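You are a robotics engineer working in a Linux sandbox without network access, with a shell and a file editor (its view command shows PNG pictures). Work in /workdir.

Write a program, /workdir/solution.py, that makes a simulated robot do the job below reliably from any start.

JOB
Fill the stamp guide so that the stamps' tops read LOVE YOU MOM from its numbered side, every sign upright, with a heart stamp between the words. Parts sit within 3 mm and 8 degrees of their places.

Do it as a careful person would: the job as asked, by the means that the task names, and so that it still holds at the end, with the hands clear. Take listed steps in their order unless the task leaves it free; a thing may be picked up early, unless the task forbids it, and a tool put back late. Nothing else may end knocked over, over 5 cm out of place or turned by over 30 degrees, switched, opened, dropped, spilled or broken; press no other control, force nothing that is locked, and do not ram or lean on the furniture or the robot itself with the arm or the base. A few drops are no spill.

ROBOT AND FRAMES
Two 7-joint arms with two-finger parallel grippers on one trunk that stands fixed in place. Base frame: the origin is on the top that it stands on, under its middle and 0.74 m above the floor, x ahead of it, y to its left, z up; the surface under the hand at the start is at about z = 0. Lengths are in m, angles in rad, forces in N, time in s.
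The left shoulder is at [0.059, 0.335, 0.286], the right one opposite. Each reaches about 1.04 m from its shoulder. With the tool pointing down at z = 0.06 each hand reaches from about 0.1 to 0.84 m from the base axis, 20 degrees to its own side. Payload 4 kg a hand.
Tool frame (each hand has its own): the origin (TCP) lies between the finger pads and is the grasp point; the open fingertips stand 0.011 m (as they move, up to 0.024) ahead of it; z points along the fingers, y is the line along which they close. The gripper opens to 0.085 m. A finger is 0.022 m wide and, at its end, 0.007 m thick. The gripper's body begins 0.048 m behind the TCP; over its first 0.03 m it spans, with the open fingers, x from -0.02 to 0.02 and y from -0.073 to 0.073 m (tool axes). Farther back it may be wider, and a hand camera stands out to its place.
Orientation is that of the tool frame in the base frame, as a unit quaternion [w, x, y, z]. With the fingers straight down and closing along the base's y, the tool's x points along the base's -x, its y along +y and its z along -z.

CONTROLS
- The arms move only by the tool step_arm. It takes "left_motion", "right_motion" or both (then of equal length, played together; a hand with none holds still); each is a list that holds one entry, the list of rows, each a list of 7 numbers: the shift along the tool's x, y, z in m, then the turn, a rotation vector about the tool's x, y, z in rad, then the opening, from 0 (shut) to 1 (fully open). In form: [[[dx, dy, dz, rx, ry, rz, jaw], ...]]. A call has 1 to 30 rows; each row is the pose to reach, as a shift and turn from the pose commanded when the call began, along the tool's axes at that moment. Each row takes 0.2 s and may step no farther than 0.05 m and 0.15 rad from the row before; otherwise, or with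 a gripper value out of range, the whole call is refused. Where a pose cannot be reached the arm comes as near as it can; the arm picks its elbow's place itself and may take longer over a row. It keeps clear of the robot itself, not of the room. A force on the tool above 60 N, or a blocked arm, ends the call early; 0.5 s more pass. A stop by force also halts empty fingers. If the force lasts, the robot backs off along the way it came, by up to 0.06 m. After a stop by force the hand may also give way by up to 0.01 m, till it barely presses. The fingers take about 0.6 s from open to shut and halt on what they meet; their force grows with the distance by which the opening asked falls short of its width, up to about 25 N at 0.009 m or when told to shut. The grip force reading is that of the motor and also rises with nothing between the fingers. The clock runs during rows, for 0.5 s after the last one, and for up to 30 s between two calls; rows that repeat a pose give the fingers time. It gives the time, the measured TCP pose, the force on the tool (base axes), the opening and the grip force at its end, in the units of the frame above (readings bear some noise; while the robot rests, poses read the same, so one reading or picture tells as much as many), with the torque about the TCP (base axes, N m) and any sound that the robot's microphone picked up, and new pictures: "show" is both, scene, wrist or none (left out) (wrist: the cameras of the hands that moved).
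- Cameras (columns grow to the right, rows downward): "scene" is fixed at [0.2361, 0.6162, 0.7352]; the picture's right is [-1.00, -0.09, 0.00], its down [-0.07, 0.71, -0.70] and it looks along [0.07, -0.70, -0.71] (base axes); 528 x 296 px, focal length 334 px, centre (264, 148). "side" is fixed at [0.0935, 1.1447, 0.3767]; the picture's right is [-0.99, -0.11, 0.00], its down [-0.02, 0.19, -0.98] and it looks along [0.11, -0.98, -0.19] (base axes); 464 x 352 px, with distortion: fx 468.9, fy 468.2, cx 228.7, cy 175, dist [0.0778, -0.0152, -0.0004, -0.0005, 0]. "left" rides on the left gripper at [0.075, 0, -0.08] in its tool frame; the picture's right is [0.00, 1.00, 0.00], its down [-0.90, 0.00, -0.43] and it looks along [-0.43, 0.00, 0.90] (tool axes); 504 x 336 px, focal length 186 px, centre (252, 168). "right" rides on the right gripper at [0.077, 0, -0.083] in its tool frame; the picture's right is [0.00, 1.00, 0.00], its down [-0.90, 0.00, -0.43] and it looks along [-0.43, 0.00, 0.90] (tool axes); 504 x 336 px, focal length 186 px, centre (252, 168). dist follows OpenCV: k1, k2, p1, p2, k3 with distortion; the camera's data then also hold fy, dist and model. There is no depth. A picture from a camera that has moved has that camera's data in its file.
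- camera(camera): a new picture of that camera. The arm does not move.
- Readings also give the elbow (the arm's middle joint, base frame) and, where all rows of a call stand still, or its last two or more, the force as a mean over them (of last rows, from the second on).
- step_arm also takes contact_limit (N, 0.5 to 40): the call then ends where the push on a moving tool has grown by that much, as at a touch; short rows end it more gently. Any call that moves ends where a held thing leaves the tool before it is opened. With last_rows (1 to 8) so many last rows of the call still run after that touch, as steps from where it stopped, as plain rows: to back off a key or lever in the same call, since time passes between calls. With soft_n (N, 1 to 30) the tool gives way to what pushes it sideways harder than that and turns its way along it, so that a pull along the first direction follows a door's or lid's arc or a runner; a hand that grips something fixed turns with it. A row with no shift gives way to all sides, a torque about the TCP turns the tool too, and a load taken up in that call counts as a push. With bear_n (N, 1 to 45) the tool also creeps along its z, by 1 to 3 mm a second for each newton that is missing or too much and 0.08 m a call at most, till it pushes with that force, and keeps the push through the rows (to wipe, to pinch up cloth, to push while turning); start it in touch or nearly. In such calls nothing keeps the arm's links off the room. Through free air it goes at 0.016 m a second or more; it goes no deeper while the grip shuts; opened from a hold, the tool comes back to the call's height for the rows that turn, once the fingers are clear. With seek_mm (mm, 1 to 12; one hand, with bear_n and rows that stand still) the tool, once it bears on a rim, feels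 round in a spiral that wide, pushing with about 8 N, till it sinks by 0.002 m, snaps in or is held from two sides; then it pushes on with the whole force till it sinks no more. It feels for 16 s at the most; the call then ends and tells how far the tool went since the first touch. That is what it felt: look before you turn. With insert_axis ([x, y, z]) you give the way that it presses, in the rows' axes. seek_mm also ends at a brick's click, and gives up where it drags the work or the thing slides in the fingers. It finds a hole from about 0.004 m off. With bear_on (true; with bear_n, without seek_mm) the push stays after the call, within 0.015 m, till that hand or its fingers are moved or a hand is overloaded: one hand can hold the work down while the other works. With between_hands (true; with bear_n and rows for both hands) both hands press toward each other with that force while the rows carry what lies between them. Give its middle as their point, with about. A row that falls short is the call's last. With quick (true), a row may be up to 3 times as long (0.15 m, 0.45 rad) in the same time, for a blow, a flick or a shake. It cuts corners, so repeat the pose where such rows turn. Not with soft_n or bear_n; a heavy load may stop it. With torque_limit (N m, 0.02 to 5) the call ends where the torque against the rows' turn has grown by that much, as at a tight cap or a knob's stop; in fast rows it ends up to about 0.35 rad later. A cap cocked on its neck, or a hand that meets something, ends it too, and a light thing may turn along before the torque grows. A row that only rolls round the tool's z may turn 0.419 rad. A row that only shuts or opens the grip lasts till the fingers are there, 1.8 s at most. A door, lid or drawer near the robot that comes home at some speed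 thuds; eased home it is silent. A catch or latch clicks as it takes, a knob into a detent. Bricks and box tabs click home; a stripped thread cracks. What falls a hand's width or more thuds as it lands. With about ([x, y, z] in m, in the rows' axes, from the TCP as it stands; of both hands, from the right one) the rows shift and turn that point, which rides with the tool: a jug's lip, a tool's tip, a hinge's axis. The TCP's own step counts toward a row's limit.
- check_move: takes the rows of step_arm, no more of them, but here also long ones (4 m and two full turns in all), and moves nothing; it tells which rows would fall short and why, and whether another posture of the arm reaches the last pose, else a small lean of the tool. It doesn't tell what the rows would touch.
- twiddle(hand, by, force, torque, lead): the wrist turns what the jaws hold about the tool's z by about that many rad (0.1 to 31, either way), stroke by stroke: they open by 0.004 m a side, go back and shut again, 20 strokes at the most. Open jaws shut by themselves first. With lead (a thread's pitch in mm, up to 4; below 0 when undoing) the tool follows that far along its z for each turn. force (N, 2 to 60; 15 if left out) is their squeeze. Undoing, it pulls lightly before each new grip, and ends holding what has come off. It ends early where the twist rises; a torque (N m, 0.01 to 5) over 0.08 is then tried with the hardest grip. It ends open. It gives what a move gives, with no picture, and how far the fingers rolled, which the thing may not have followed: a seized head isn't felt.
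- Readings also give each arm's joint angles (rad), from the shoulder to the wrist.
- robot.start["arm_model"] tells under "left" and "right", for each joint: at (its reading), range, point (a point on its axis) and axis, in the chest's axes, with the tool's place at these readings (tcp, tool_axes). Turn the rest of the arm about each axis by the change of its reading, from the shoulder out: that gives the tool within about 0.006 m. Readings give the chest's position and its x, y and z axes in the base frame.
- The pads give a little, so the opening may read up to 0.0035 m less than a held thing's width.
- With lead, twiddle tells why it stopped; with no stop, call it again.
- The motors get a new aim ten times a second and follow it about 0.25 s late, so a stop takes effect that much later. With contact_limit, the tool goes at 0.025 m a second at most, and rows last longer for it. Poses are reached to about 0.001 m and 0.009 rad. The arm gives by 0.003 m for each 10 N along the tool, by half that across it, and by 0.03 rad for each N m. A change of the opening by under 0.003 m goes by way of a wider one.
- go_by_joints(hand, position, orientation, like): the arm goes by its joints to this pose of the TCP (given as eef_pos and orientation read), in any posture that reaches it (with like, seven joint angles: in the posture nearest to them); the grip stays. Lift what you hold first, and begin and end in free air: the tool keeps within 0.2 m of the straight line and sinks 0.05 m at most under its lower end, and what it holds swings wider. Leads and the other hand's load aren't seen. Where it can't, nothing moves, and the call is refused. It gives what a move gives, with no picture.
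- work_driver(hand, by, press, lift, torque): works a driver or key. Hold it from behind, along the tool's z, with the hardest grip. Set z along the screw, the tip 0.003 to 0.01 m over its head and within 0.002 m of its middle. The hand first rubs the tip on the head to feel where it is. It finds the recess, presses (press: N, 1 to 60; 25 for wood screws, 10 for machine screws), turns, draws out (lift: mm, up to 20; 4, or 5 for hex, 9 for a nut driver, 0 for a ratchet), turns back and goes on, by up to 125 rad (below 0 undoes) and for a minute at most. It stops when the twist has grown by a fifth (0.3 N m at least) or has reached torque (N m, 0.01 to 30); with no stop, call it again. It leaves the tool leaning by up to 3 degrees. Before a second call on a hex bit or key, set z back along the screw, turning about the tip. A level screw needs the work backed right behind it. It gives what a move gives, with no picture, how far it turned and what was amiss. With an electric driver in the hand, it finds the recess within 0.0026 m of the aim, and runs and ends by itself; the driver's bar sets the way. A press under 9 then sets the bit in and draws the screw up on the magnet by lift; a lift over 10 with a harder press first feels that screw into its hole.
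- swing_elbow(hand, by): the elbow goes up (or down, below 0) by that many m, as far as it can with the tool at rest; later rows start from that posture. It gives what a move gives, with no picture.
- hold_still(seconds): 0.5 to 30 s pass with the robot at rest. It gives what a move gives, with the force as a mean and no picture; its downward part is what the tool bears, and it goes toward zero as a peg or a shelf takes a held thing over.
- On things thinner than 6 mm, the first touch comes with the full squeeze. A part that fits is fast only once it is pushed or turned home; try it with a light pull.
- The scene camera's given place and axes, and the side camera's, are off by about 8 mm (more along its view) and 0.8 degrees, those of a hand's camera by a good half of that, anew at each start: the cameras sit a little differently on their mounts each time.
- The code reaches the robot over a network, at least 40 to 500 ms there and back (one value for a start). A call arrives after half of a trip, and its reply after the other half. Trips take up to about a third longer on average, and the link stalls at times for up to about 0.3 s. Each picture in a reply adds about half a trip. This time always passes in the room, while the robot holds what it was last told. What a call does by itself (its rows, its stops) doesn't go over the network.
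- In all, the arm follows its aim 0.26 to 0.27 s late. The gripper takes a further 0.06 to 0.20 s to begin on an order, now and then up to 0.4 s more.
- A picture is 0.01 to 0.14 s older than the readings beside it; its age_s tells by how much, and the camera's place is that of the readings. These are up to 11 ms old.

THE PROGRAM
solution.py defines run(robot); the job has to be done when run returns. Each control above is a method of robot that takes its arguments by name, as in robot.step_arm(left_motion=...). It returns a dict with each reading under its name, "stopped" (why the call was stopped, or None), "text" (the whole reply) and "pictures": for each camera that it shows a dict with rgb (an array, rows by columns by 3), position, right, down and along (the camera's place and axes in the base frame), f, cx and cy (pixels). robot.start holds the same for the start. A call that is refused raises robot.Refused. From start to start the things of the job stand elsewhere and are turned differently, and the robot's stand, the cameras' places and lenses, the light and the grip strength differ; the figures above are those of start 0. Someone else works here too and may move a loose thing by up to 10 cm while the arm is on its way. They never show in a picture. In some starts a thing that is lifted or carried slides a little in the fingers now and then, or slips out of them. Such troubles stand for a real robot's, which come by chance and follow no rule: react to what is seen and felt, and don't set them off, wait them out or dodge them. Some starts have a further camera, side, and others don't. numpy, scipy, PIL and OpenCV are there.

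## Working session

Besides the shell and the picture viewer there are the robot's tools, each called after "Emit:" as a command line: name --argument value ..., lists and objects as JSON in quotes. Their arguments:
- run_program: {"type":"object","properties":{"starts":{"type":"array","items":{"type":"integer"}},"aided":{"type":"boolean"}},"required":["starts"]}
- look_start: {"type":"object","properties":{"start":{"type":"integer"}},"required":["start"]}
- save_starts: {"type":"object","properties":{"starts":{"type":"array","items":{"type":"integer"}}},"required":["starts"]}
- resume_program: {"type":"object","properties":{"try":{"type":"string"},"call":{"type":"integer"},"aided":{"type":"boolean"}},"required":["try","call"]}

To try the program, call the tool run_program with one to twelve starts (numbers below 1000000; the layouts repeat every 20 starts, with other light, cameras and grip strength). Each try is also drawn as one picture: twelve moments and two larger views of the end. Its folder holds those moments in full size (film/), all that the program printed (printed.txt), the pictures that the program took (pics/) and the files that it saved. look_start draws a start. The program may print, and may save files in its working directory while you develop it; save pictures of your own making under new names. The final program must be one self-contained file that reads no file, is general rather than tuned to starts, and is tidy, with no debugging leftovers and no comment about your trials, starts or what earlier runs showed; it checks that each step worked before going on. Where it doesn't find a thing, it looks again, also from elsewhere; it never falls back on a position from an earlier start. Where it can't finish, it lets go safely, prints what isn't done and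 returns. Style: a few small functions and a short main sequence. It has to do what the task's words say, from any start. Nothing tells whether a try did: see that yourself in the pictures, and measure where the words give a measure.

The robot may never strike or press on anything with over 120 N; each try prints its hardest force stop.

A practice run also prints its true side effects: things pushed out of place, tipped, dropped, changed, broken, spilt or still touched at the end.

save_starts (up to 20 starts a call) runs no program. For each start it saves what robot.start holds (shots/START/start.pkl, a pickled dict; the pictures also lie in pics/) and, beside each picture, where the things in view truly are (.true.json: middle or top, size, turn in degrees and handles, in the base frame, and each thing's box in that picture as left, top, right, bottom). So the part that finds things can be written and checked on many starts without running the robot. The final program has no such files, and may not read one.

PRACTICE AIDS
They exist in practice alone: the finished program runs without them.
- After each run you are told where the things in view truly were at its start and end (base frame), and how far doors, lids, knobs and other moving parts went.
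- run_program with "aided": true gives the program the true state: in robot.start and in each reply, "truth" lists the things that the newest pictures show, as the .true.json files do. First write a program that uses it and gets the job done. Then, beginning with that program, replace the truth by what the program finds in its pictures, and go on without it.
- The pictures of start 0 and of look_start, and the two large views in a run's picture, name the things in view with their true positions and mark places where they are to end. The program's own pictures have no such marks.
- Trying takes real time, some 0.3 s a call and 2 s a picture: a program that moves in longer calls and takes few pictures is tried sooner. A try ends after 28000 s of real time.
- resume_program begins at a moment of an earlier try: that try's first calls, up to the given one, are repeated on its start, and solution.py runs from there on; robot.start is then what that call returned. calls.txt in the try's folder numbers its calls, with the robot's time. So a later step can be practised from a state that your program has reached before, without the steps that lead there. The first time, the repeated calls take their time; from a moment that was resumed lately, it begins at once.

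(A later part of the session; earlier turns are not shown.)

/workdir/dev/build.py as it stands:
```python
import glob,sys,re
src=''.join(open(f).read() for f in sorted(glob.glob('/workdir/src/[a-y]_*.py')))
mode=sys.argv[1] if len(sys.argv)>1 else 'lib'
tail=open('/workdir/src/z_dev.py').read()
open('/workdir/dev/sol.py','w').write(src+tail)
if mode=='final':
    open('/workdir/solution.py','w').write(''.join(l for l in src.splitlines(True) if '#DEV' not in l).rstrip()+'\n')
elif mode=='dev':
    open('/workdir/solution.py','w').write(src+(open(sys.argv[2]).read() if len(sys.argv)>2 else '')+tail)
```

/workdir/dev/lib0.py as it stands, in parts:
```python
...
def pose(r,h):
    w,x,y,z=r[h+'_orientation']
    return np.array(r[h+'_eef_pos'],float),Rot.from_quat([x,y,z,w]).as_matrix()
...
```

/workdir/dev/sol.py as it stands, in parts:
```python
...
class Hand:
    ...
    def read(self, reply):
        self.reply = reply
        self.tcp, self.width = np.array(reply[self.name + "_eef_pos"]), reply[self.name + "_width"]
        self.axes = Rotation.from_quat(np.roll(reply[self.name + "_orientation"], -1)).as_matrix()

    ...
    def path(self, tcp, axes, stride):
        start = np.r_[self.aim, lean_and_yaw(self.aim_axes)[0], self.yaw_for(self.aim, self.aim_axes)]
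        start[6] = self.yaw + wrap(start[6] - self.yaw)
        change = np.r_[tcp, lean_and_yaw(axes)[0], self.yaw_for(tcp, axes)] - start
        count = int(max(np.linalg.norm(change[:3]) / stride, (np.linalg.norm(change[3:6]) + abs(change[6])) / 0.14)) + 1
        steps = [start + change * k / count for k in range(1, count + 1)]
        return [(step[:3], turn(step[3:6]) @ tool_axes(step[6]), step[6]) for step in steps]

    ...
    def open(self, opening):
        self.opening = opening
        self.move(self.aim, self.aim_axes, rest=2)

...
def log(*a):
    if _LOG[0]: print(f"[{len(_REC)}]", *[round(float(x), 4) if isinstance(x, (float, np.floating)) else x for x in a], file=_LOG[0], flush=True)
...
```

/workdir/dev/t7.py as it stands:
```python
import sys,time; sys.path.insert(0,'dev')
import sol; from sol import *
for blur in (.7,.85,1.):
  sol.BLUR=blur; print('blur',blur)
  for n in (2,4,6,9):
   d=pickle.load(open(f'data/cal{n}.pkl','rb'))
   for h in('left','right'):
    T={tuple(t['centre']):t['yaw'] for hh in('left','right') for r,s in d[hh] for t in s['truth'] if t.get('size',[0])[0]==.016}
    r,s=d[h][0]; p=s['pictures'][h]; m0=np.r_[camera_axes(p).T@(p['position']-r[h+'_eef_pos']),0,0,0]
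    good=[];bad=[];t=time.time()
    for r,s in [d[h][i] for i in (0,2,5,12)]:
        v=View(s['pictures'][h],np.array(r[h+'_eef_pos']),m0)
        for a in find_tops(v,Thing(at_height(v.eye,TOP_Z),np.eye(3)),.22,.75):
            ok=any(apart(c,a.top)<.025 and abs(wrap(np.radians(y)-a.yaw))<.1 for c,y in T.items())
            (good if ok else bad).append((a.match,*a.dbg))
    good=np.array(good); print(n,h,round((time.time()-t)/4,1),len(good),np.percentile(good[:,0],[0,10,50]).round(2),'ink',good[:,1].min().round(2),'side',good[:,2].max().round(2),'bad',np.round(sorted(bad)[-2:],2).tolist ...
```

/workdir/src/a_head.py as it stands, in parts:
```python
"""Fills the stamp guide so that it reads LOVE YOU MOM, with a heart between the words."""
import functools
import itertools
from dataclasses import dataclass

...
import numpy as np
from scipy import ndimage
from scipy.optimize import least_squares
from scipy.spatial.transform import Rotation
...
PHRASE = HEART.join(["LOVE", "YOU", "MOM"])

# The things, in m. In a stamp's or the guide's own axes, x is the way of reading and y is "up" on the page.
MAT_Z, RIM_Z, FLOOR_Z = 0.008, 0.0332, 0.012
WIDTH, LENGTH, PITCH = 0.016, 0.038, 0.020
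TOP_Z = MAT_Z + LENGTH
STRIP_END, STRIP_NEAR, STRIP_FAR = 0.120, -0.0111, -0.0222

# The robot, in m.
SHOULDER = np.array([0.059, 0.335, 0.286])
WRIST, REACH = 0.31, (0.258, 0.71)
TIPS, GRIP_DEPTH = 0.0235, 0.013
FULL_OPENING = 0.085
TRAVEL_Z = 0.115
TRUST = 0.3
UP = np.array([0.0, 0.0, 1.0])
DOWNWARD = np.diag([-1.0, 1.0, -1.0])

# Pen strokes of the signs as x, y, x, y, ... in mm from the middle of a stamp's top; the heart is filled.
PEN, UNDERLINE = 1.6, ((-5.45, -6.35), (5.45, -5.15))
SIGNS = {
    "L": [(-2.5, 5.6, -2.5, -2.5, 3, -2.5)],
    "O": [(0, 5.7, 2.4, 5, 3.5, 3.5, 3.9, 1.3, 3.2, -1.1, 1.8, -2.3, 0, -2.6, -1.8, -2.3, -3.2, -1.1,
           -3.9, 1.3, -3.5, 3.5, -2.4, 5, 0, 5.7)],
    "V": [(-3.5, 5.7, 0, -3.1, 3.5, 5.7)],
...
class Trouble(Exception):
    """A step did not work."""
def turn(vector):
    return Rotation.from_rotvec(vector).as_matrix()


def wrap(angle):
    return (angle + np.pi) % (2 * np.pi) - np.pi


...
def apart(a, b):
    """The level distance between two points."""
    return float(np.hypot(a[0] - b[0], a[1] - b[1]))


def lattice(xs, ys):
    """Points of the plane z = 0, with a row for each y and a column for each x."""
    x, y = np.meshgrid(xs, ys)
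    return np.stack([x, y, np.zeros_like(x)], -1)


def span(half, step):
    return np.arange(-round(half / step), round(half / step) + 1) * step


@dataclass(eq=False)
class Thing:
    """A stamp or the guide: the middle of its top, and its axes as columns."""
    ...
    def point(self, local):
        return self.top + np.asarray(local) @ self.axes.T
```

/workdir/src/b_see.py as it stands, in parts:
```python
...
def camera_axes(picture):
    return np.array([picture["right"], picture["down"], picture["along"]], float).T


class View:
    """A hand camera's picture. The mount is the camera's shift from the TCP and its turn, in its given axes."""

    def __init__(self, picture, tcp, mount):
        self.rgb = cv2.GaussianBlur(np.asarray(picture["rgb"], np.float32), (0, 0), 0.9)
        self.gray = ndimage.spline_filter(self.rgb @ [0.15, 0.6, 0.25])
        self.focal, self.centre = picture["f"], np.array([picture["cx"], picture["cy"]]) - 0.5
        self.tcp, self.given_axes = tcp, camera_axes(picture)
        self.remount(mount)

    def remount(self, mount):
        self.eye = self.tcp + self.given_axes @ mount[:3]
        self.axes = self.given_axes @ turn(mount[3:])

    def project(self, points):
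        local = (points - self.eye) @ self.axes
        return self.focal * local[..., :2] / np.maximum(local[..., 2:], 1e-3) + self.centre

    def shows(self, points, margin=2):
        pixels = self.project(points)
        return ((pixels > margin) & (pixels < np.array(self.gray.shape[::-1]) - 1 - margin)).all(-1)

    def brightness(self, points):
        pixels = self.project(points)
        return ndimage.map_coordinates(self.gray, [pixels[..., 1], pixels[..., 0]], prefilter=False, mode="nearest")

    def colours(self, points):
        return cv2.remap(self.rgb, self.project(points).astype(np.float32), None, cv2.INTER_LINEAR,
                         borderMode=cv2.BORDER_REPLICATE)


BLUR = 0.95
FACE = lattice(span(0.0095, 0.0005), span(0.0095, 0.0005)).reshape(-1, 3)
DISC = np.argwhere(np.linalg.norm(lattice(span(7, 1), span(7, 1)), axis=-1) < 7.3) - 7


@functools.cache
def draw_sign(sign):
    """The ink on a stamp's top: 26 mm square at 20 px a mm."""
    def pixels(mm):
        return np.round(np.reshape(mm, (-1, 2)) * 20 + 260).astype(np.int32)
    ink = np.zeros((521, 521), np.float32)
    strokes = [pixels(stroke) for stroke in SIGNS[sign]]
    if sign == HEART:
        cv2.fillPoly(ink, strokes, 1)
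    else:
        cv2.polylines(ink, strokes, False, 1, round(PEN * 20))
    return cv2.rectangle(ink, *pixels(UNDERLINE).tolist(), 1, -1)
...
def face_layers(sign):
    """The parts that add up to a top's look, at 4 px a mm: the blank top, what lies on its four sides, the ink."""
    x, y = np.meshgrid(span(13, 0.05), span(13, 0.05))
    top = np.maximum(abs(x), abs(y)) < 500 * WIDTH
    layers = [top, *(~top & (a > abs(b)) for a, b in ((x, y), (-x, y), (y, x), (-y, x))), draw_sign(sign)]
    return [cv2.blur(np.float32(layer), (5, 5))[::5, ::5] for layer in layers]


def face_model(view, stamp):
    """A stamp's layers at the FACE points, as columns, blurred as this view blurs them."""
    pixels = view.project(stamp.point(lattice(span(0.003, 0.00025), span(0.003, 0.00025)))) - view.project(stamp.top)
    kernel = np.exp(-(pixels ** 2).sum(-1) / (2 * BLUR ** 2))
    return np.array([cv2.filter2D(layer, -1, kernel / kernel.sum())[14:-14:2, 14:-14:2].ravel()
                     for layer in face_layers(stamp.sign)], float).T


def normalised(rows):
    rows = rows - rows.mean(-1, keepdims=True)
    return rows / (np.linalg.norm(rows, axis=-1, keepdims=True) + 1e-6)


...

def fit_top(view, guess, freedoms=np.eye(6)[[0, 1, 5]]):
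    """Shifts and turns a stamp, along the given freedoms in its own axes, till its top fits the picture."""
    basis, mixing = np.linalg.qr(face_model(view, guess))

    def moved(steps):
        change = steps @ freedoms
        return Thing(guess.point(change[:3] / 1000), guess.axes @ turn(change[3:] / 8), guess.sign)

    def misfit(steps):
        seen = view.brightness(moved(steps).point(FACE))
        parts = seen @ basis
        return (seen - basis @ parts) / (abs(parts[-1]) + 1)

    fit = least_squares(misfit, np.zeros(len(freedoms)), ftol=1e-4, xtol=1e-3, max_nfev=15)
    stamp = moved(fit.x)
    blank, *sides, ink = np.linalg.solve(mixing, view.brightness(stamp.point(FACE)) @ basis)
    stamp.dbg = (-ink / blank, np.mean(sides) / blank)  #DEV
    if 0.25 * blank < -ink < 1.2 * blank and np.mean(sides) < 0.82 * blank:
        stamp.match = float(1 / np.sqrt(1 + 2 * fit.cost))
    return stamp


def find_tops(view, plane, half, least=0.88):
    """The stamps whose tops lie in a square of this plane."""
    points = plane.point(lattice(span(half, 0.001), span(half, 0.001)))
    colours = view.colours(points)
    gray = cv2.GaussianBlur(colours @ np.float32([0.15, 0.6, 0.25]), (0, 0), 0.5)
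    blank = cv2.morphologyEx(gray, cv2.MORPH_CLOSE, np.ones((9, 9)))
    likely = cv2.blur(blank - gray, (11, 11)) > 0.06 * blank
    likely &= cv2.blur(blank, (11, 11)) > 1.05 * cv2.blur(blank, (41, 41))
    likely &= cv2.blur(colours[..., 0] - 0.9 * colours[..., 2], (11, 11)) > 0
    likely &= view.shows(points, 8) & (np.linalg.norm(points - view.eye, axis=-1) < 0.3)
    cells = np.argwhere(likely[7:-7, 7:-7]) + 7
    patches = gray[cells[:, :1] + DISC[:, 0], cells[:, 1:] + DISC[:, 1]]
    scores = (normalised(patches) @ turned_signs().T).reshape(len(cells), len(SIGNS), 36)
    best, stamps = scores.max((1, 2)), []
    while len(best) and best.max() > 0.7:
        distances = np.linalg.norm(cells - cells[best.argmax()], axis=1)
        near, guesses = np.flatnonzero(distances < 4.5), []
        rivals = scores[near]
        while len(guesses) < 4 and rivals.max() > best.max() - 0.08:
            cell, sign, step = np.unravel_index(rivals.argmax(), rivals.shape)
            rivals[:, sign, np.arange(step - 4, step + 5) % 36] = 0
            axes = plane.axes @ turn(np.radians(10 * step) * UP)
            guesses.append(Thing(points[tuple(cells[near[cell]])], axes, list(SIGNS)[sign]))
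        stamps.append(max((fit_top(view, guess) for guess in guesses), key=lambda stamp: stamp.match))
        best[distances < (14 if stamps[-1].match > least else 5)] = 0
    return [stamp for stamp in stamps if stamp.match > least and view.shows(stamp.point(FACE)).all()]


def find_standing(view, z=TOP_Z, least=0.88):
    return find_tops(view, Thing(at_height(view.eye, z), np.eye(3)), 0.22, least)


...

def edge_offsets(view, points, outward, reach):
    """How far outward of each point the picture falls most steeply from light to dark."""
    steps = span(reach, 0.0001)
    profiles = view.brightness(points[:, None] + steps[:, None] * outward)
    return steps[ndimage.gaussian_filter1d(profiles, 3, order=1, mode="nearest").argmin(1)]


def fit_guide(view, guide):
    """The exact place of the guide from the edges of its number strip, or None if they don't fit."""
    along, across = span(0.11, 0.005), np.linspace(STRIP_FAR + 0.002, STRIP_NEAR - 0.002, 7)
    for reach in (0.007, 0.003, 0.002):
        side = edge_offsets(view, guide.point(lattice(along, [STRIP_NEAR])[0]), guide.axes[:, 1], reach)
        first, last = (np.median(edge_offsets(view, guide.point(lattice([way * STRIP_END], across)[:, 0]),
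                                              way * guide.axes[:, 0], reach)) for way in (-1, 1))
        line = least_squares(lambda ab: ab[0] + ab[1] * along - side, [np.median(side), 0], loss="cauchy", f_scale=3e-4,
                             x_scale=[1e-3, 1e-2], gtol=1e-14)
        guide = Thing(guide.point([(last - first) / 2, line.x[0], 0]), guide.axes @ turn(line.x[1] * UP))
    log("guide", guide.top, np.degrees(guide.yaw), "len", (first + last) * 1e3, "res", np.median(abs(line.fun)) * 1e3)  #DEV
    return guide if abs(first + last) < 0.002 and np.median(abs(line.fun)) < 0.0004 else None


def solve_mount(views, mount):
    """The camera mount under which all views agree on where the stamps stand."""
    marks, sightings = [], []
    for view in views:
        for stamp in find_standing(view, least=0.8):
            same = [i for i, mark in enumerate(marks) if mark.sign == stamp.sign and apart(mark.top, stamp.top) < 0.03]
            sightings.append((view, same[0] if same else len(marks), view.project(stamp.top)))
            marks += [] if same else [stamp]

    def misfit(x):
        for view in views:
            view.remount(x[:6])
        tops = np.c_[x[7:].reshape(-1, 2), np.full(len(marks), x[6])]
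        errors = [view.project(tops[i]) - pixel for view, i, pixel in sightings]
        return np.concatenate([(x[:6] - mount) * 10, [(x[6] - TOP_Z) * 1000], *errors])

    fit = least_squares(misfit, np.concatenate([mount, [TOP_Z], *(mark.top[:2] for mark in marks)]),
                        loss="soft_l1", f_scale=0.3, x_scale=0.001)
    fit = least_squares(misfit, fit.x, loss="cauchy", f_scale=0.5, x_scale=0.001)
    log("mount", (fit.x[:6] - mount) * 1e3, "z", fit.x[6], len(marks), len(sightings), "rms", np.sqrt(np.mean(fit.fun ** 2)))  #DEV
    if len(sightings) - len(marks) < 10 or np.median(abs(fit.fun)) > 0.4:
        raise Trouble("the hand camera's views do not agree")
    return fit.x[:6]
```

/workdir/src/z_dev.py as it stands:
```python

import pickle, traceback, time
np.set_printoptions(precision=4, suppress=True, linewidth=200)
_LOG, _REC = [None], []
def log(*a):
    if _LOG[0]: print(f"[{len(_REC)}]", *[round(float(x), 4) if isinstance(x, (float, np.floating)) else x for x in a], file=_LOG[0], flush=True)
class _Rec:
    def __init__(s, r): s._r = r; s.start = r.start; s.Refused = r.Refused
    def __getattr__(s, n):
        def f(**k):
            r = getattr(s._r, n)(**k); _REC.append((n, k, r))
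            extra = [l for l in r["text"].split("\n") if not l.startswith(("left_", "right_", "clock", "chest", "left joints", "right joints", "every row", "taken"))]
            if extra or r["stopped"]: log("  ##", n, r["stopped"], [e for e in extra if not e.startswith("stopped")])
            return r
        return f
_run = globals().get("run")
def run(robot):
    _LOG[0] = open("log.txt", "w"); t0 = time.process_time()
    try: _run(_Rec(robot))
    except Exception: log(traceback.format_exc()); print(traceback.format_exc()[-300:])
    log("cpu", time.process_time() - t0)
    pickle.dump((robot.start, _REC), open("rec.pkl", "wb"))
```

View /workdir/dev/a.png

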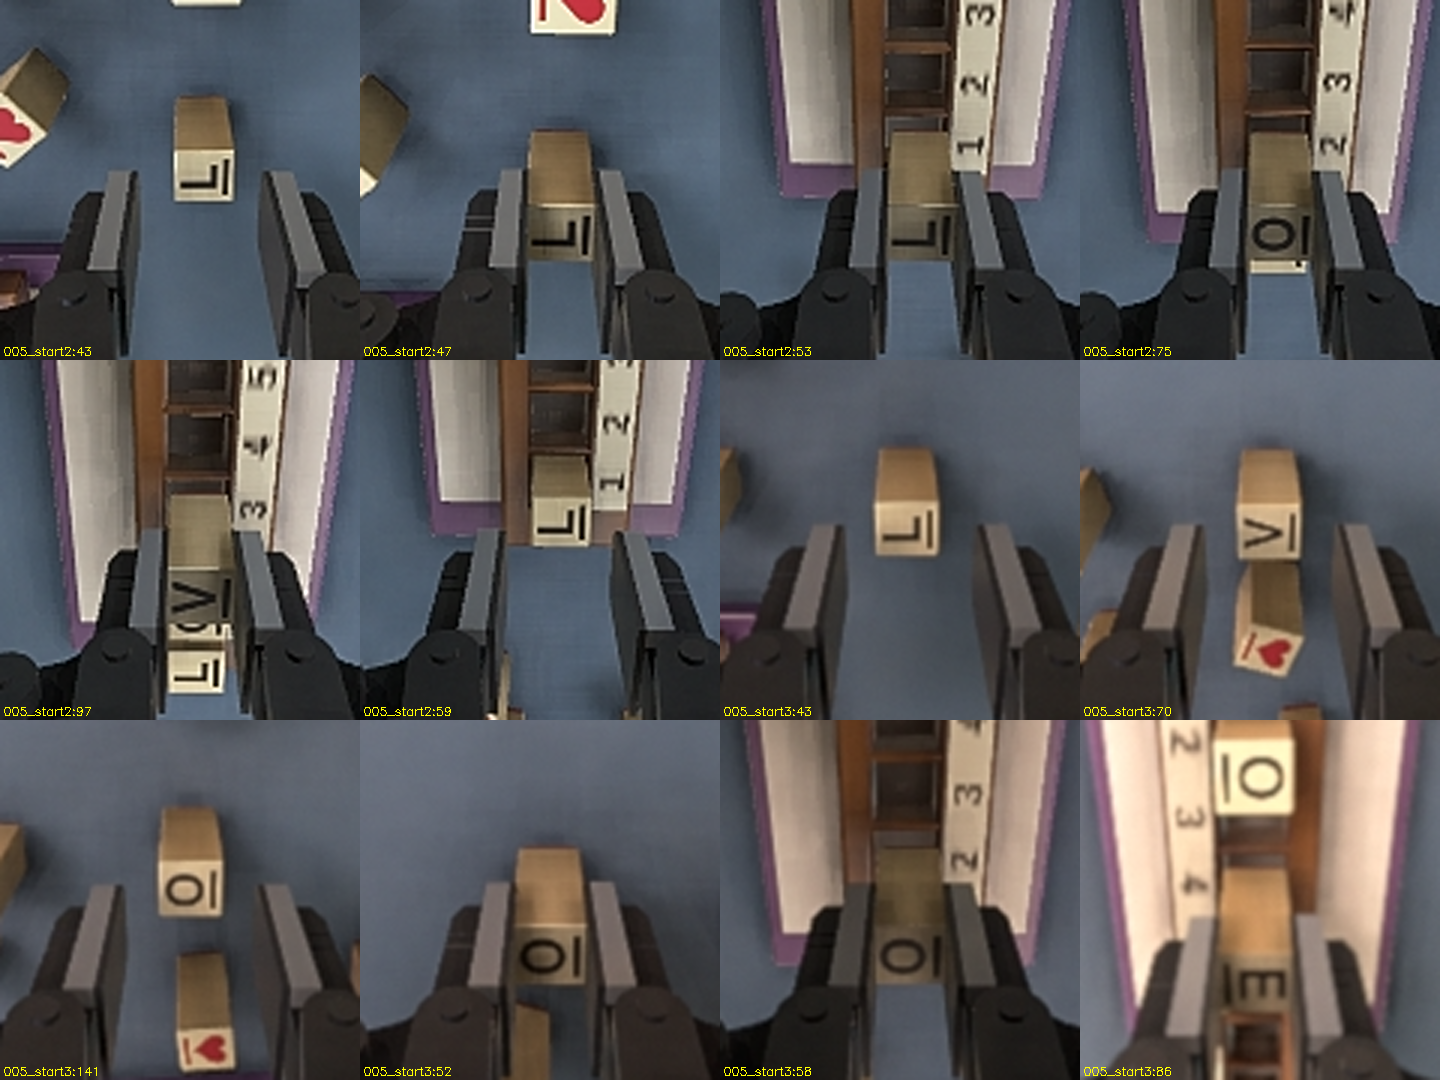

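```bash
cd /workdir; python3 - <<'E'
f='src/b_see.py'; s=open(f).read()
a=s.index('def face_model'); b=s.index('def normalised')
s=s[:a]+'''def face_model(view, stamp):
    """A stamp's layers at the FACE points, blurred as this view blurs them, after those for uneven light."""
    pixels = view.project(stamp.point(lattice(span(0.003, 0.00025), span(0.003, 0.00025)))) - view.project(stamp.top)
    kernel = np.exp(-(pixels ** 2).sum(-1) / (2 * BLUR ** 2))
    layers = [cv2.filter2D(layer, -1, kernel / kernel.sum())[14:-14:2, 14:-14:2].ravel()
              for layer in face_layers(stamp.sign)]
    x, y, _ = FACE.T / WIDTH
    shades = [(layers[0] - 0.7 * layers[-1]) * shade for shade in (x, y, x * y, x * x - 0.08, y * y - 0.08)]
    return np.array(shades + layers, float).T


'''+s[b:]
s=s.replace("blank, *sides, ink = np.linalg.solve(mixing, view.brightness(stamp.point(FACE)) @ basis)","blank, *sides, ink = np.linalg.solve(mixing, view.brightness(stamp.point(FACE)) @ basis)[-6:]")
s=s.replace('''    if 0.25 * blank < -ink < 1.2 * blank and np.mean(sides) < 0.82 * blank:''','''    if 0.25 * blank < -ink < 1.2 * blank and min(sides) < 0.85 * blank:''')
open(f,'w').write(s)
f='src/a_head.py'; s=open(f).read()
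s=s.replace("0.0332, 0.012","0.0332, 0.020")
open(f,'w').write(s)
E
python3 dev/build.py; cat > dev/t8.py <<'E'
import sys,time,re; sys.path.insert(0,'dev')
import sol; from sol import *
def load(run):
    st,rec=pickle.load(open(f'/workdir/runs/{run}/rec.pkl','rb')); M={}
    for l in open(f'/workdir/runs/{run}/log.txt'):
        m=re.match(r'\[(\d+)\] mount \[(.*?)\]',l)
        if m:
            h=list(rec[int(m[1])-1][2]['pictures'])[0]; p=st['pictures'][h]
            M[h]=np.r_[(p['position']-st[h+'_eef_pos'])@camera_axes(p),0,0,0]+np.array(m[2].split(),float)/1e3
    V={}; last=st
    for i,(n,k,r) in enumerate(rec):
        if 'clock' in r: last=r
        for h,p in r['pictures'].items():
            if h in M:
                v=View(p,np.array(last[h+'_eef_pos']),M[h]); v.w=last[h+'_width']; v.h=h; v.raw=p['rgb']; v.truth=r.get('truth'); v.tool=Rotation.from_quat(np.roll(last[h+'_orientation'],-1)).as_matrix(); V[i+1]=v
    return st,rec,V
if __name__=='__main__':
  np.set_printoptions(precision=1)
  for run in ('005_start2','005_start3'):
    st,rec,V=load(run); last=None
    for i,v in V.items():
        if i<40: continue
        if .028<v.w<.031:
            S=find_standing(v,least=.75); last=min(S,key=lambda s:apart(s.top,v.tcp)); print(i,last.sign,round(last.match,2),'min',round(min(s.match for s in S),2),end=' ')
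        elif .013<v.w<.018:
            if v.tcp[2]<.06: rel=Thing((last.top-v.tcp)@v.tool,v.tool.T@last.axes)
            e=Thing(v.tcp+v.tool@rel.top,v.tool@rel.axes,last.sign)
            for fr in([0,1,4,5],[0,1,2,4,5]):
                t=fit_top(v,e,np.eye(6)[fr]); print('|',((t.top-e.top)@v.tool*1e3)[[0,2]],np.degrees(Rotation.from_matrix(t.axes@e.axes.T).as_rotvec()@v.tool)[1].round(1),round(t.match,2),end=' ')
            if v.tcp[2]>.06: print()
E
export OMP_NUM_THREADS=1 OPENBLAS_NUM_THREADS=1; python3 dev/t8.py; sed -i 's/(.7,.85,1.)/(.95,)/' dev/t7.py; python3 dev/t7.py
```

```text
43 L 0.95 min 0.95 | [ 0.1 -0. ] -2.8 0.77 | [-12.   15.7] -20.6 0.85 | [-0.2 -0. ] 4.4 0.74 | [-5.4  6.7] -0.5 0.83 
65 O 0.96 min 0.95 | [-0.2 -0. ] 1.0 0.87 | [-3.7  4.6] -3.0 0.9 | [-0.1 -0. ] 9.7 0.69 | [-3.8  4.8] 4.5 0.72 
87 V 0.96 min 0.96 | [-0.3 -0. ] 4.7 0.81 | [-7.8  9.5] 1.9 0.85 | [-0.3 -0. ] 13.6 0.68 | [-5.  6.] 10.8 0.73 
109 E 0.97 min 0.88 | [ 0.1 -0. ] -0.0 0.81 | [-3.2  4.1] -3.0 0.84 | [ 0. -0.] 1.6 0.77 | [-3.6  4.6] -1.3 0.81 
130 * 0.97 min 0.77 | [-0.2 -0. ] 1.6 0.9 | [-3.2  3.8] -1.0 0.92 | [-0.  0.] 13.2 0.69 | [-10.7  13.2] -5.2 0.73 
151 Y 0.97 min 0.83 | [-0.2  0. ] 1.8 0.88 | [-2.4  2.9] 0.8 0.89 | [-0.2  0. ] 2.1 0.76 | [-5.6  7. ] -1.2 0.82 
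173 O 0.97 min 0.87 | [-0.3  0. ] 2.6 0.86 | [-3.9  4.6] -1.0 0.89 | [-0.2  0. ] 7.2 0.68 | [-5.   6.1] 0.2 0.73 
195 U 0.97 min 0.95 | [0.4 0. ] 1.1 0.86 | [-2.7  3.9] -1.6 0.87 | [ 0.5 -0. ] 5.4 0.69 | [-2.8  4.1] 2.3 0.71 
217 * 0.98 min 0.96 | [-1.  0.] 4.0 0.81 | [-8.3  9.3] -5.1 0.88 | [-0.5  0. ] 11.2 0.67 | [-6.3  7.4] 6.1 0.71 
237 M 0.94 min 0.81 | [-0.6  0. ] 2.5 0.86 | [-5.   5.6] -1.4 0.89 | [-0.5  0. ] 1.0 0.77 | [-4.2  4.8] -2.0 0.79 
259 O 0.95 min 0.94 | [1.2 0. ] 2.1 0.85 | [-2.4  4.5] -2.3 0.88 269 M 0.96 min 0.96 | [0.1 0. ] 3.8 0.88 | [-1.3  1.8] 2.7 0.89 43 L 0.95 min 0.95 48 O 0.96 min 0.89 | [-0.3  0. ] 1.2 0.78 | [-4.3  5.2] -2.9 0.81 | [-0.4  0. ] 2.6 0.88 | [-1.9  1.9] 0.9 0.89 
70 V 0.94 min 0.94 77 E 0.92 min 0.91 | [-0.3  0. ] 4.5 0.75 | [-4.6  5.1] 2.2 0.81 | [ 1. -0.] 3.6 0.69 | [-4.6  6.7] 0.2 0.78 
98 * 0.97 min 0.85 | [-0.2  0. ] 4.6 0.85 | [-2.2  2.7] 2.3 0.86 | [ 0.1 -0. ] 10.6 0.77 | [-3.   4.1] 7.8 0.78 
119 Y 0.97 min 0.9 | [-0.1 -0. ] 3.6 0.85 | [-2.5  2.7] 2.2 0.86 | [ 0.1 -0. ] -11.5 0.59 | [-3.9  4.7] -15.6 0.62 
141 O 0.97 min 0.96 148 U 0.95 min 0.91 154 * 0.98 min 0.89 | [0. 0.] 3.6 0.84 | [-2.5  3.3] 1.4 0.85 | [0.1 0. ] 4.2 0.86 | [-1.2  1.7] 3.0 0.86 
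174 M 0.92 min 0.75 | [-0.2  0. ] 5.5 0.85 | [-2.5  3. ] 3.6 0.87 | [-0.1  0. ] 8.5 0.73 | [-2.7  3.5] 6.5 0.75 
195 O 0.92 min 0.89 | [-0.4 -0. ] 2.4 0.74 | [-5.   5.4] -2.7 0.78 | [-0.3 -0. ] -11.2 0.68 | [-5.7  6.4] -20.5 0.75 
215 M 0.91 min 0.9 | [ 0.2 -0. ] 2.0 0.83 | [-4.5  5.4] -1.4 0.89 | [0.1 0. ] 2.3 0.0 | [-5.7  6.7] -1.5 0.82 
blur 0.95
2 left 1.2 25 [0.84 0.87 0.91] ink 0.63 side 0.48 bad []
2 right 1.7 25 [0.89 0.89 0.92] ink 0.54 side 0.51 bad []
4 left 0.8 26 [0.8  0.94 0.96] ink 0.66 side 0.51 bad []
4 right 1.4 26 [0.81 0.88 0.94] ink 0.42 side 0.6 bad []
6 left 1.0 25 [0.89 0.91 0.95] ink 0.49 side 0.56 bad []
6 right 1.4 25 [0.82 0.91 0.95] ink 0.6 side 0.63 bad [[0.77, 0.76, 0.5]]
9 left 0.8 25 [0.83 0.86 0.9 ] ink 0.41 side 0.67 bad []
9 right 1.9 26 [0.79 0.79 0.86] ink 0.43 side 0.66 bad []
```

```bash
cd /workdir; python3 - <<'E'
f='src/b_see.py'; s=open(f).read()
a=s.index('def fit_top'); b=s.index('def find_tops')
s=s[:a]+'''def fit_top(view, guess, freedoms=(0, 1, 5), half=0.01):
    """Shifts (0 to 2) and turns (3 to 5) a stamp in its own axes till so much of its top fits the picture."""
    used = abs(FACE).max(1) < half
    basis, mixing = np.linalg.qr(face_model(view, guess)[used])

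    def moved(steps):
        change = steps @ np.eye(6)[list(freedoms)]
        return Thing(guess.point(change[:3] / 1000), guess.axes @ turn(change[3:] / 8), guess.sign)

    def misfit(steps):
        seen = view.brightness(moved(steps).point(FACE[used]))
        parts = seen @ basis
        return (seen - basis @ parts) / (abs(parts[-1]) + 1)

    fit = least_squares(misfit, np.zeros(len(freedoms)), ftol=1e-4, xtol=1e-3, max_nfev=15)
    stamp = moved(fit.x)
    blank, *sides, ink = np.linalg.solve(mixing, view.brightness(stamp.point(FACE[used])) @ basis)[-6:]
    stamp.dbg = (-ink / blank, np.mean(sides) / blank)  #DEV
    if 0.25 * blank < -ink < 1.2 * blank:
        stamp.match = float(1 / np.sqrt(1 + 2 * fit.cost))
    return stamp


'''+s[b:]
open(f,'w').write(s)
E
python3 dev/build.py; cat > dev/t9.py <<'E'
from t8 import *
np.set_printoptions(precision=2)
H=[];ST=[]
for run in ('005_start2','005_start3'):
    st,rec,V=load(run); last=None
    for i,v in V.items():
        if i<40: continue
        if .028<v.w<.031:
            S=find_standing(v); last=min(S,key=lambda s:apart(s.top,v.tcp)); ST+=[(v,s) for s in S[:2]]
        elif .013<v.w<.018:
            if v.tcp[2]<.06: rel=Thing((last.top-v.tcp)@v.tool,v.tool.T@last.axes)
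            H.append((v,Thing(v.tcp+v.tool@rel.top,v.tool@rel.axes,last.sign)))
for gam,pen,blur in((1,1.6,.95),(1,1.4,.95),(2,1.6,.95),(2,1.6,1.1),(2,1.4,1.1),(1,1.4,1.1),(1,1.3,1.2)):
  sol.PEN=pen; sol.BLUR=blur; draw_sign.cache_clear(); face_layers.cache_clear()
  for v,_ in H+ST: v.gray=ndimage.spline_filter(cv2.GaussianBlur(255*np.float32(v.raw/255)**gam,(0,0),.9)@[.15,.6,.25])
  F=[(fit_top(v,s),fit_top(v,s,(0,1,2,5))) for v,s in ST]
  print(gam,pen,blur,'standing',np.percentile([a.match for a,b in F],[0,10,50]),'dz',np.percentile([(b.top[2]-TOP_Z)*1e3 for a,b in F],[10,50,90]))
  for half in (.0068,.0076):
    for fr in((0,1,4,5),(0,1,2,4,5)):
        R=[]
        for v,e in H:
            t=fit_top(v,e,fr,half); R.append([*((t.top-e.top)@v.tool*1e3)[[0,2]],np.degrees(Rotation.from_matrix(t.axes@e.axes.T).as_rotvec()@v.tool)[1],t.match])
        print('   ',half,len(fr),np.mean(R,0),np.std(R,0),np.min(R,0)[3].round(2))
E
export OMP_NUM_THREADS=1 OPENBLAS_NUM_THREADS=1; python3 dev/t9.py
```

```text
1 1.6 0.95 standing [0.89 0.94 0.97] dz [-2.22 -1.06  0.21]
    0.0068 4 [-0.1   0.    1.27  0.97] [0.39 0.   1.25 0.01] 0.94
    0.0068 5 [-1.09  1.24  0.38  0.97] [1.77 2.26 2.11 0.01] 0.94
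    0.0076 4 [-0.1   0.    2.43  0.95] [0.4  0.   1.36 0.02] 0.89
    0.0076 5 [-1.78  2.1   1.07  0.96] [1.1  1.28 1.34 0.02] 0.91
1 1.4 0.95 standing [0.89 0.93 0.96] dz [-2.16 -1.06  0.21]
    0.0068 4 [-0.1   0.    0.96  0.97] [0.39 0.   1.33 0.01] 0.93
    0.0068 5 [-0.72  0.77  0.35  0.97] [1.44 1.81 1.72 0.01] 0.93
    0.0076 4 [-0.11  0.    2.21  0.95] [0.39 0.   1.38 0.02] 0.88
    0.0076 5 [-1.53  1.78  1.03  0.95] [1.05 1.22 1.33 0.02] 0.89
2 1.6 0.95 standing [0.92 0.94 0.96] dz [-2.17 -0.97 -0.18]
    0.0068 4 [-0.11  0.    1.16  0.94] [0.38 0.   1.51 0.03] 0.86
    0.0068 5 [-1.53  1.78 -0.07  0.95] [3.01 3.85 3.23 0.03] 0.87
    0.0076 4 [-0.12  0.    3.2   0.91] [0.39 0.   2.09 0.05] 0.8
    0.0076 5 [-2.26  2.68  1.45  0.91] [1.54 1.82 1.92 0.05] 0.82
2 1.6 1.1 standing [0.91 0.94 0.96] dz [-2.21 -1.04 -0.01]
    0.0068 4 [-0.11  0.    1.41  0.92] [0.38 0.   1.58 0.15] 0.0
    0.0068 5 [-1.4   1.62  0.21  0.9 ] [3.85 4.93 4.4  0.21] 0.0
    0.0076 4 [-0.12  0.    3.27  0.88] [0.39 0.   2.19 0.15] 0.0
    0.0076 5 [-2.18  2.56  1.63  0.87] [1.75 2.12 2.1  0.21] 0.0
2 1.4 1.1 standing [0.   0.92 0.96] dz [-2.07 -1.05 -0.01]
    0.0068 4 [-0.12  0.    1.17  0.74] [0.38 0.   1.79 0.38] 0.0
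    0.0068 5 [-0.91  1.    0.42  0.74] [3.08 3.95 3.52 0.38] 0.0
    0.0076 4 [-0.13  0.    3.11  0.67] [0.39 0.   2.26 0.4 ] 0.0
    0.0076 5 [-1.89  2.2   1.69  0.67] [1.64 1.98 2.19 0.4 ] 0.0
1 1.4 1.1 standing [0.9  0.93 0.96] dz [-2.25 -1.11  0.33]
    0.0068 4 [-0.1   0.    1.24  0.97] [0.39 0.   1.47 0.01] 0.93
    0.0068 5 [-0.4   0.39  0.87  0.97] [1.75 2.25 2.2  0.01] 0.93
    0.0076 4 [-0.11  0.    2.31  0.95] [0.39 0.   1.47 0.02] 0.88
    0.0076 5 [-1.43  1.65  1.23  0.95] [1.1  1.31 1.49 0.02] 0.89
1 1.3 1.2 standing [0.   0.92 0.95] dz [-2.27 -1.17  0.39]
    0.0068 4 [-0.1   0.    1.29  0.84] [0.38 0.   1.75 0.33] 0.0
    0.0068 5 [ 0.02 -0.15  1.24  0.84] [1.82 2.34 2.39 0.33] 0.0
    0.0076 4 [-0.11  0.    2.24  0.84] [0.39 0.   1.67 0.29] 0.0
    0.0076 5 [-1.22  1.39  1.34  0.85] [1.13 1.37 1.73 0.29] 0.0
```

```bash
cd /workdir; python3 - <<'E'
f='src/a_head.py'; s=open(f).read()
a=s.index('# The things, in m.'); b=s.index('# Pen strokes')
s=s[:a]+'''# The things, in m. In a stamp's or the guide's own axes, x is the way of reading and y is "up" on the page.
MAT_Z, CARD_Z, RIM_Z = 0.008, 0.020, 0.0332
WIDTH, LENGTH, PITCH = 0.016, 0.038, 0.020
STAMP_BOX = ((-WIDTH / 2, -WIDTH / 2, -LENGTH), (WIDTH / 2, WIDTH / 2, 0))
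Layer = namedtuple("Layer", "end low high z colour")
MAT = Layer(0.355, -0.145, 0.145, MAT_Z, (80, 100, 130))
BASE = Layer(0.140, -0.045, 0.045, 0.018, (110, 70, 130))
CARD = Layer(0.125, -0.040, 0.040, CARD_Z, (195, 190, 190))
FRAME = Layer(0.134, -0.0235, 0.0175, 0.033, (130, 85, 55))
SLOTS = Layer(0.119, -0.009, 0.009, RIM_Z, (75, 60, 55))
STRIP = Layer(0.120, -0.0222, -0.0111, RIM_Z, (205, 200, 180))
LAYERS = (MAT, BASE, CARD, FRAME, SLOTS, STRIP)

# The robot, in m.
SHOULDER = np.array([0.059, 0.335, 0.286])
WRIST, REACH = 0.31, (0.256, 0.70)
TIPS, FULL_OPENING = 0.0235, 0.085
TRAVEL_Z = 0.112
UP = np.array([0.0, 0.0, 1.0])
DOWNWARD = np.diag([-1.0, 1.0, -1.0])

'''+s[b:]
s=s.replace("from dataclasses import dataclass","from collections import namedtuple\nfrom dataclasses import dataclass").replace("PEN, UNDERLINE = 1.6","PEN, UNDERLINE = 1.5")
a=s.index('@dataclass')
s=s[:a]+'''def box_points(box, step):
    sides = [np.linspace(low, high, int((high - low) / step) + 2) for low, high in zip(*box)]
    return np.stack(np.meshgrid(*sides), -1).reshape(-1, 3)


def outside(layer, local):
    """How far points in the guide's axes lie outside a layer's outline; below 0 within it."""
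    x, y = local[..., 0], local[..., 1]
    return np.maximum(abs(x) - layer.end, np.maximum(layer.low - y, y - layer.high))


def layer_box(layer):
    return (-layer.end, layer.low, 0), (layer.end, layer.high, layer.z)


def gripper_boxes(opening):
    """The room that the fingers, the body and the camera take up, in the tool's axes."""
    gap = opening / 2
    fingers = [((-0.011, gap, -0.014), (0.011, gap + 0.008, TIPS)),
               ((-0.011, gap, -0.014), (0.011, gap + 0.015, TIPS - 0.006)),
               ((-0.02, gap, -0.048), (0.02, gap + 0.035, -0.014))]
    mirrored = [((low[0], -high[1], low[2]), (high[0], -low[1], high[2])) for low, high in fingers]
    return fingers + mirrored + [((-0.02, -0.073, -0.078), (0.02, 0.073, -0.048)),
                                 ((-0.045, -0.073, -0.2), (0.045, 0.073, -0.078)),
                                 ((0.05, -0.03, -0.12), (0.105, 0.03, -0.07))]


@dataclass(eq=False)
class Pose:
    """A place with axes as columns: of the TCP, of the middle of a stamp's top, or of the guide on the table."""
    at: np.ndarray
    axes: np.ndarray
    sign: str = ""
    match: float = 0.0

    @property
    def yaw(self):
        return float(np.arctan2(-self.axes[0, 1], self.axes[1, 1]))

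    @property
    def upright(self):
        return self.axes[2, 2] > 0.99

    def point(self, local):
        return self.at + np.asarray(local) @ self.axes.T

    def local(self, points):
        return (points - self.at) @ self.axes

    def shifted(self, shift):
        return Pose(self.at + shift, self.axes, self.sign)

    def at_height(self, z):
        return Pose(at_height(self.at, z), self.axes, self.sign)

    def inverse(self):
        return Pose(-self.at @ self.axes, self.axes.T)

    def __matmul__(self, other):
        return Pose(self.point(other.at), self.axes @ other.axes, other.sign)

    def near(self, other, distance, degrees):
        angle = Rotation.from_matrix(self.axes.T @ other.axes).magnitude()
        return np.linalg.norm(self.at - other.at) < distance and angle < np.radians(degrees)


'''
open(f,'w').write(s)

f='src/b_see.py'; s=open(f).read()
s=s.replace('Thing(','Pose(').replace('stamp.top','stamp.at').replace('mark.top','mark.at').replace('guide.top','guide.at')
a=s.index('class View:'); b=s.index('    def project')
s=s[:a]+'''class View:
    """A hand camera's picture. The mount is the camera's shift from the TCP and its turn, in its given axes."""

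    def __init__(self, picture, tool, opening, mount):
        self.rgb = cv2.GaussianBlur(np.asarray(picture["rgb"], np.float32), (0, 0), 0.9)
        self.gray = ndimage.spline_filter(self.rgb @ GRAY)
        self.focal, self.centre = picture["f"], np.array([picture["cx"], picture["cy"]]) - 0.5
        self.tool, self.given_axes = tool, camera_axes(picture)
        self.gripper = [(tool, np.array(box) + [[-0.003], [0.003]]) for box in gripper_boxes(opening)[:-1]]
        self.remount(mount)

    def remount(self, mount):
        self.eye = self.tool.at + self.given_axes @ mount[:3]
        self.axes = self.given_axes @ turn(mount[3:])

'''+s[b:]
s=s.replace('''borderMode=cv2.BORDER_REPLICATE)
''','''borderMode=cv2.BORDER_REPLICATE)

    def rays(self):
        rows, columns = self.gray.shape
        return ((lattice(np.arange(columns), np.arange(rows)) - [*self.centre, 0]) / self.focal + UP) @ self.axes.T

    def sees_plainly(self, point):
        """Whether a top at this point would be near, in the picture and not behind the gripper."""
        patch = point + lattice(span(0.012, 0.012), span(0.012, 0.012))
        hidden = any((ray_depths(self.eye, patch - self.eye, *solid) < 1).any() for solid in self.gripper)
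        return apart(point, self.eye) < 0.8 * (self.eye - point)[2] < 0.18 and self.shows(patch, 6).all() and not hidden


def ray_depths(eye, rays, pose, box):
    """How far along each ray it meets the box; infinite where it passes by."""
    first, second = ((np.array(corner) - pose.local(eye)) / (rays @ pose.axes + 1e-12) for corner in box)
    enters, leaves = np.minimum(first, second).max(-1), np.maximum(first, second).min(-1)
    return np.where((enters < leaves) & (enters > 0), enters, np.inf)
''')
s=s.replace("BLUR = 0.95\n","BLUR = 0.95\nGRAY = np.float32([0.15, 0.6, 0.25])\n").replace("colours @ np.float32([0.15, 0.6, 0.25])","colours @ GRAY")
a=s.index('def find_standing'); b=s.index('def edge_offsets')
s=s[:a]+'''def find_standing(view, guide):
    """The stamps that stand on the table, the mat or the guide."""
    stamps = []
    for seen in find_tops(view, Pose(at_height(view.eye, 0.052), np.eye(3)), 0.2, least=0.78):
        fits, ray = [], seen.at - view.eye
        for floor, within, beside in ((0, None, MAT), (MAT_Z, MAT, BASE), (CARD_Z, BASE, None), (RIM_Z, FRAME, None)):
            top = view.eye + ray * (floor + LENGTH - view.eye[2]) / ray[2]
            if (not within or outside(within, guide.local(top)) < 0.012) and \\
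                    (not beside or outside(beside, guide.local(top)) > 0.004):
                fits.append(fit_top(view, Pose(top, seen.axes, seen.sign)))
        stamp = max(fits, key=lambda fit: fit.match)
        stamp.match = fit_top(view, stamp, half=INK_HALF).match
        if stamp.match > 0.9 and apart(stamp.at, view.eye) < 1.4 * (view.eye - stamp.at)[2]:
            stamps.append(stamp)
    return stamps


def spot_guide(view):
    """The rough pose of the guide, if the picture shows it."""
    outline, square = lattice(span(0.15, 0.002), span(0.056, 0.002)), lattice(span(0.4, 0.002), span(0.4, 0.002))
    look, best = np.zeros(outline.shape, np.float32), Pose(np.zeros(3), np.eye(3))
    for layer in LAYERS:
        look[outside(layer, outline * (view.eye[2] - layer.z) / (view.eye[2] - RIM_Z)) < 0] = layer.colour
    look = cv2.GaussianBlur(look, (0, 0), 1)
    for yaw in np.radians(np.arange(0, 360, 3)):
        points = at_height(view.eye, RIM_Z) + square @ turn(yaw * UP).T
        _, score, _, (column, row) = cv2.minMaxLoc(cv2.matchTemplate(view.colours(points), look, cv2.TM_CCOEFF_NORMED))
        if score > best.match:
            middle = points[row + look.shape[0] // 2, column + look.shape[1] // 2]
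            best = Pose(at_height(middle, 0), turn(yaw * UP), match=score)
    log("spot", best.at, best.match)  #DEV
    return best if best.match > 0.6 else None


'''+s[b:]
a=s.index('def fit_guide'); b=s.index('def solve_mount')
s=s[:a]+'''def fit_guide(view, guide):
    """The exact pose of the guide from the edges of its number strip, or None if they don't fit."""
    along, across = span(0.11, 0.005), np.linspace(STRIP.low + 0.002, STRIP.high - 0.002, 7)
    side = lattice(along, [STRIP.high])[0] + STRIP.z * UP
    ends = {way: lattice([way * STRIP.end], across)[:, 0] + STRIP.z * UP for way in (-1, 1)}
    for reach in (0.008, 0.003, 0.002):
        offsets = edge_offsets(view, guide.point(side), guide.axes[:, 1], reach)
        first, last = (np.median(edge_offsets(view, guide.point(end), way * guide.axes[:, 0], reach))
                       for way, end in ends.items())
        slope, shift = stats.siegelslopes(offsets, along)
        guide = Pose(guide.point([(last - first) / 2, shift, 0]), guide.axes @ turn(slope * UP))
    scatter = np.median(abs(shift + slope * along - offsets))
    log("guide", guide.at, np.degrees(guide.yaw), "len", (first + last) * 1e3, "res", scatter * 1e3)  #DEV
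    return guide if abs(first + last) < 0.002 and scatter < 0.0004 else None


'''+s[b:]
s=s.replace("steps = span(reach, 0.0001)","steps = span(reach, 0.00002)").replace("gaussian_filter1d(profiles, 3,","gaussian_filter1d(profiles, 15,")
s=s.replace("marks, sightings = [], []","top_z, marks, sightings = MAT_Z + LENGTH, [], []").replace("find_standing(view, least=0.8)","find_tops(view, Pose(at_height(view.eye, top_z), np.eye(3)), 0.2, least=0.78)").replace("TOP_Z","top_z")
s+='''def stray_evidence(views, guide, stamps):
    """For each view, how much more each pixel looks like a stamp than like what should be there, and its depth."""
    scenes = []
    for view in views:
        kinds = [[(guide, ((-2, -2, -1), (2, 2, 0)))], *([(guide, layer_box(layer))] for layer in LAYERS),
                 view.gripper, [(stamp, STAMP_BOX) for stamp in stamps]]
        rays = view.rays()
        depths = np.array([functools.reduce(np.minimum, (ray_depths(view.eye, rays, *solid) for solid in kind))
                           for kind in kinds])
        kind = depths.argmin(0)
        red, green, blue = np.log(view.rgb + 4).transpose(2, 0, 1)
        light = green - np.median(green[kind == 1 + LAYERS.index(MAT)])
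        bins = np.clip(np.array([25 * (red - green), 25 * (blue - green), 6 * light]) + 24, 0, 47).astype(int)
        scenes.append(((kind, *bins), depths.min(0)))
    counts = np.zeros((len(LAYERS) + 3, 48, 48, 48))
    for index, _ in scenes:
        inner = ndimage.maximum_filter(index[0], 5) == ndimage.minimum_filter(index[0], 5)
        np.add.at(counts, tuple(part[inner] for part in index), 1)
    odds = np.log(ndimage.gaussian_filter(counts, (0, 1, 1, 1.5)) / (counts.sum((1, 2, 3), keepdims=True) + 1) + 1e-5)
    evidence = np.clip(odds[-1] - odds, -1, 1)
    evidence[-2] = 0
    return [(evidence[index], depth) for index, depth in scenes]


def spot_stray(views, guide, stamps, checked):
    """The likeliest place of a stamp that is none of the known ones, away from the places already checked."""
    places = guide.point(lattice(span(MAT.end + 0.06, 0.002), span(MAT.high + 0.06, 0.002)) + 0.022 * UP)
    votes = np.zeros(places.shape[:2])
    for view, (evidence, _) in zip(views, stray_evidence(views, guide, stamps)):
        seen = ndimage.map_coordinates(evidence, view.project(places).T[::-1], order=1).T
        near = np.linalg.norm((places - view.eye)[..., :2], axis=-1) < view.eye[2]
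        votes = np.maximum(votes, cv2.GaussianBlur(seen * near, (0, 0), 3))
    for place in checked:
        votes[np.linalg.norm(places - place, axis=-1) < 0.03] = 0
    log("stray", places.reshape(-1, 3)[votes.argmax()], votes.max())  #DEV
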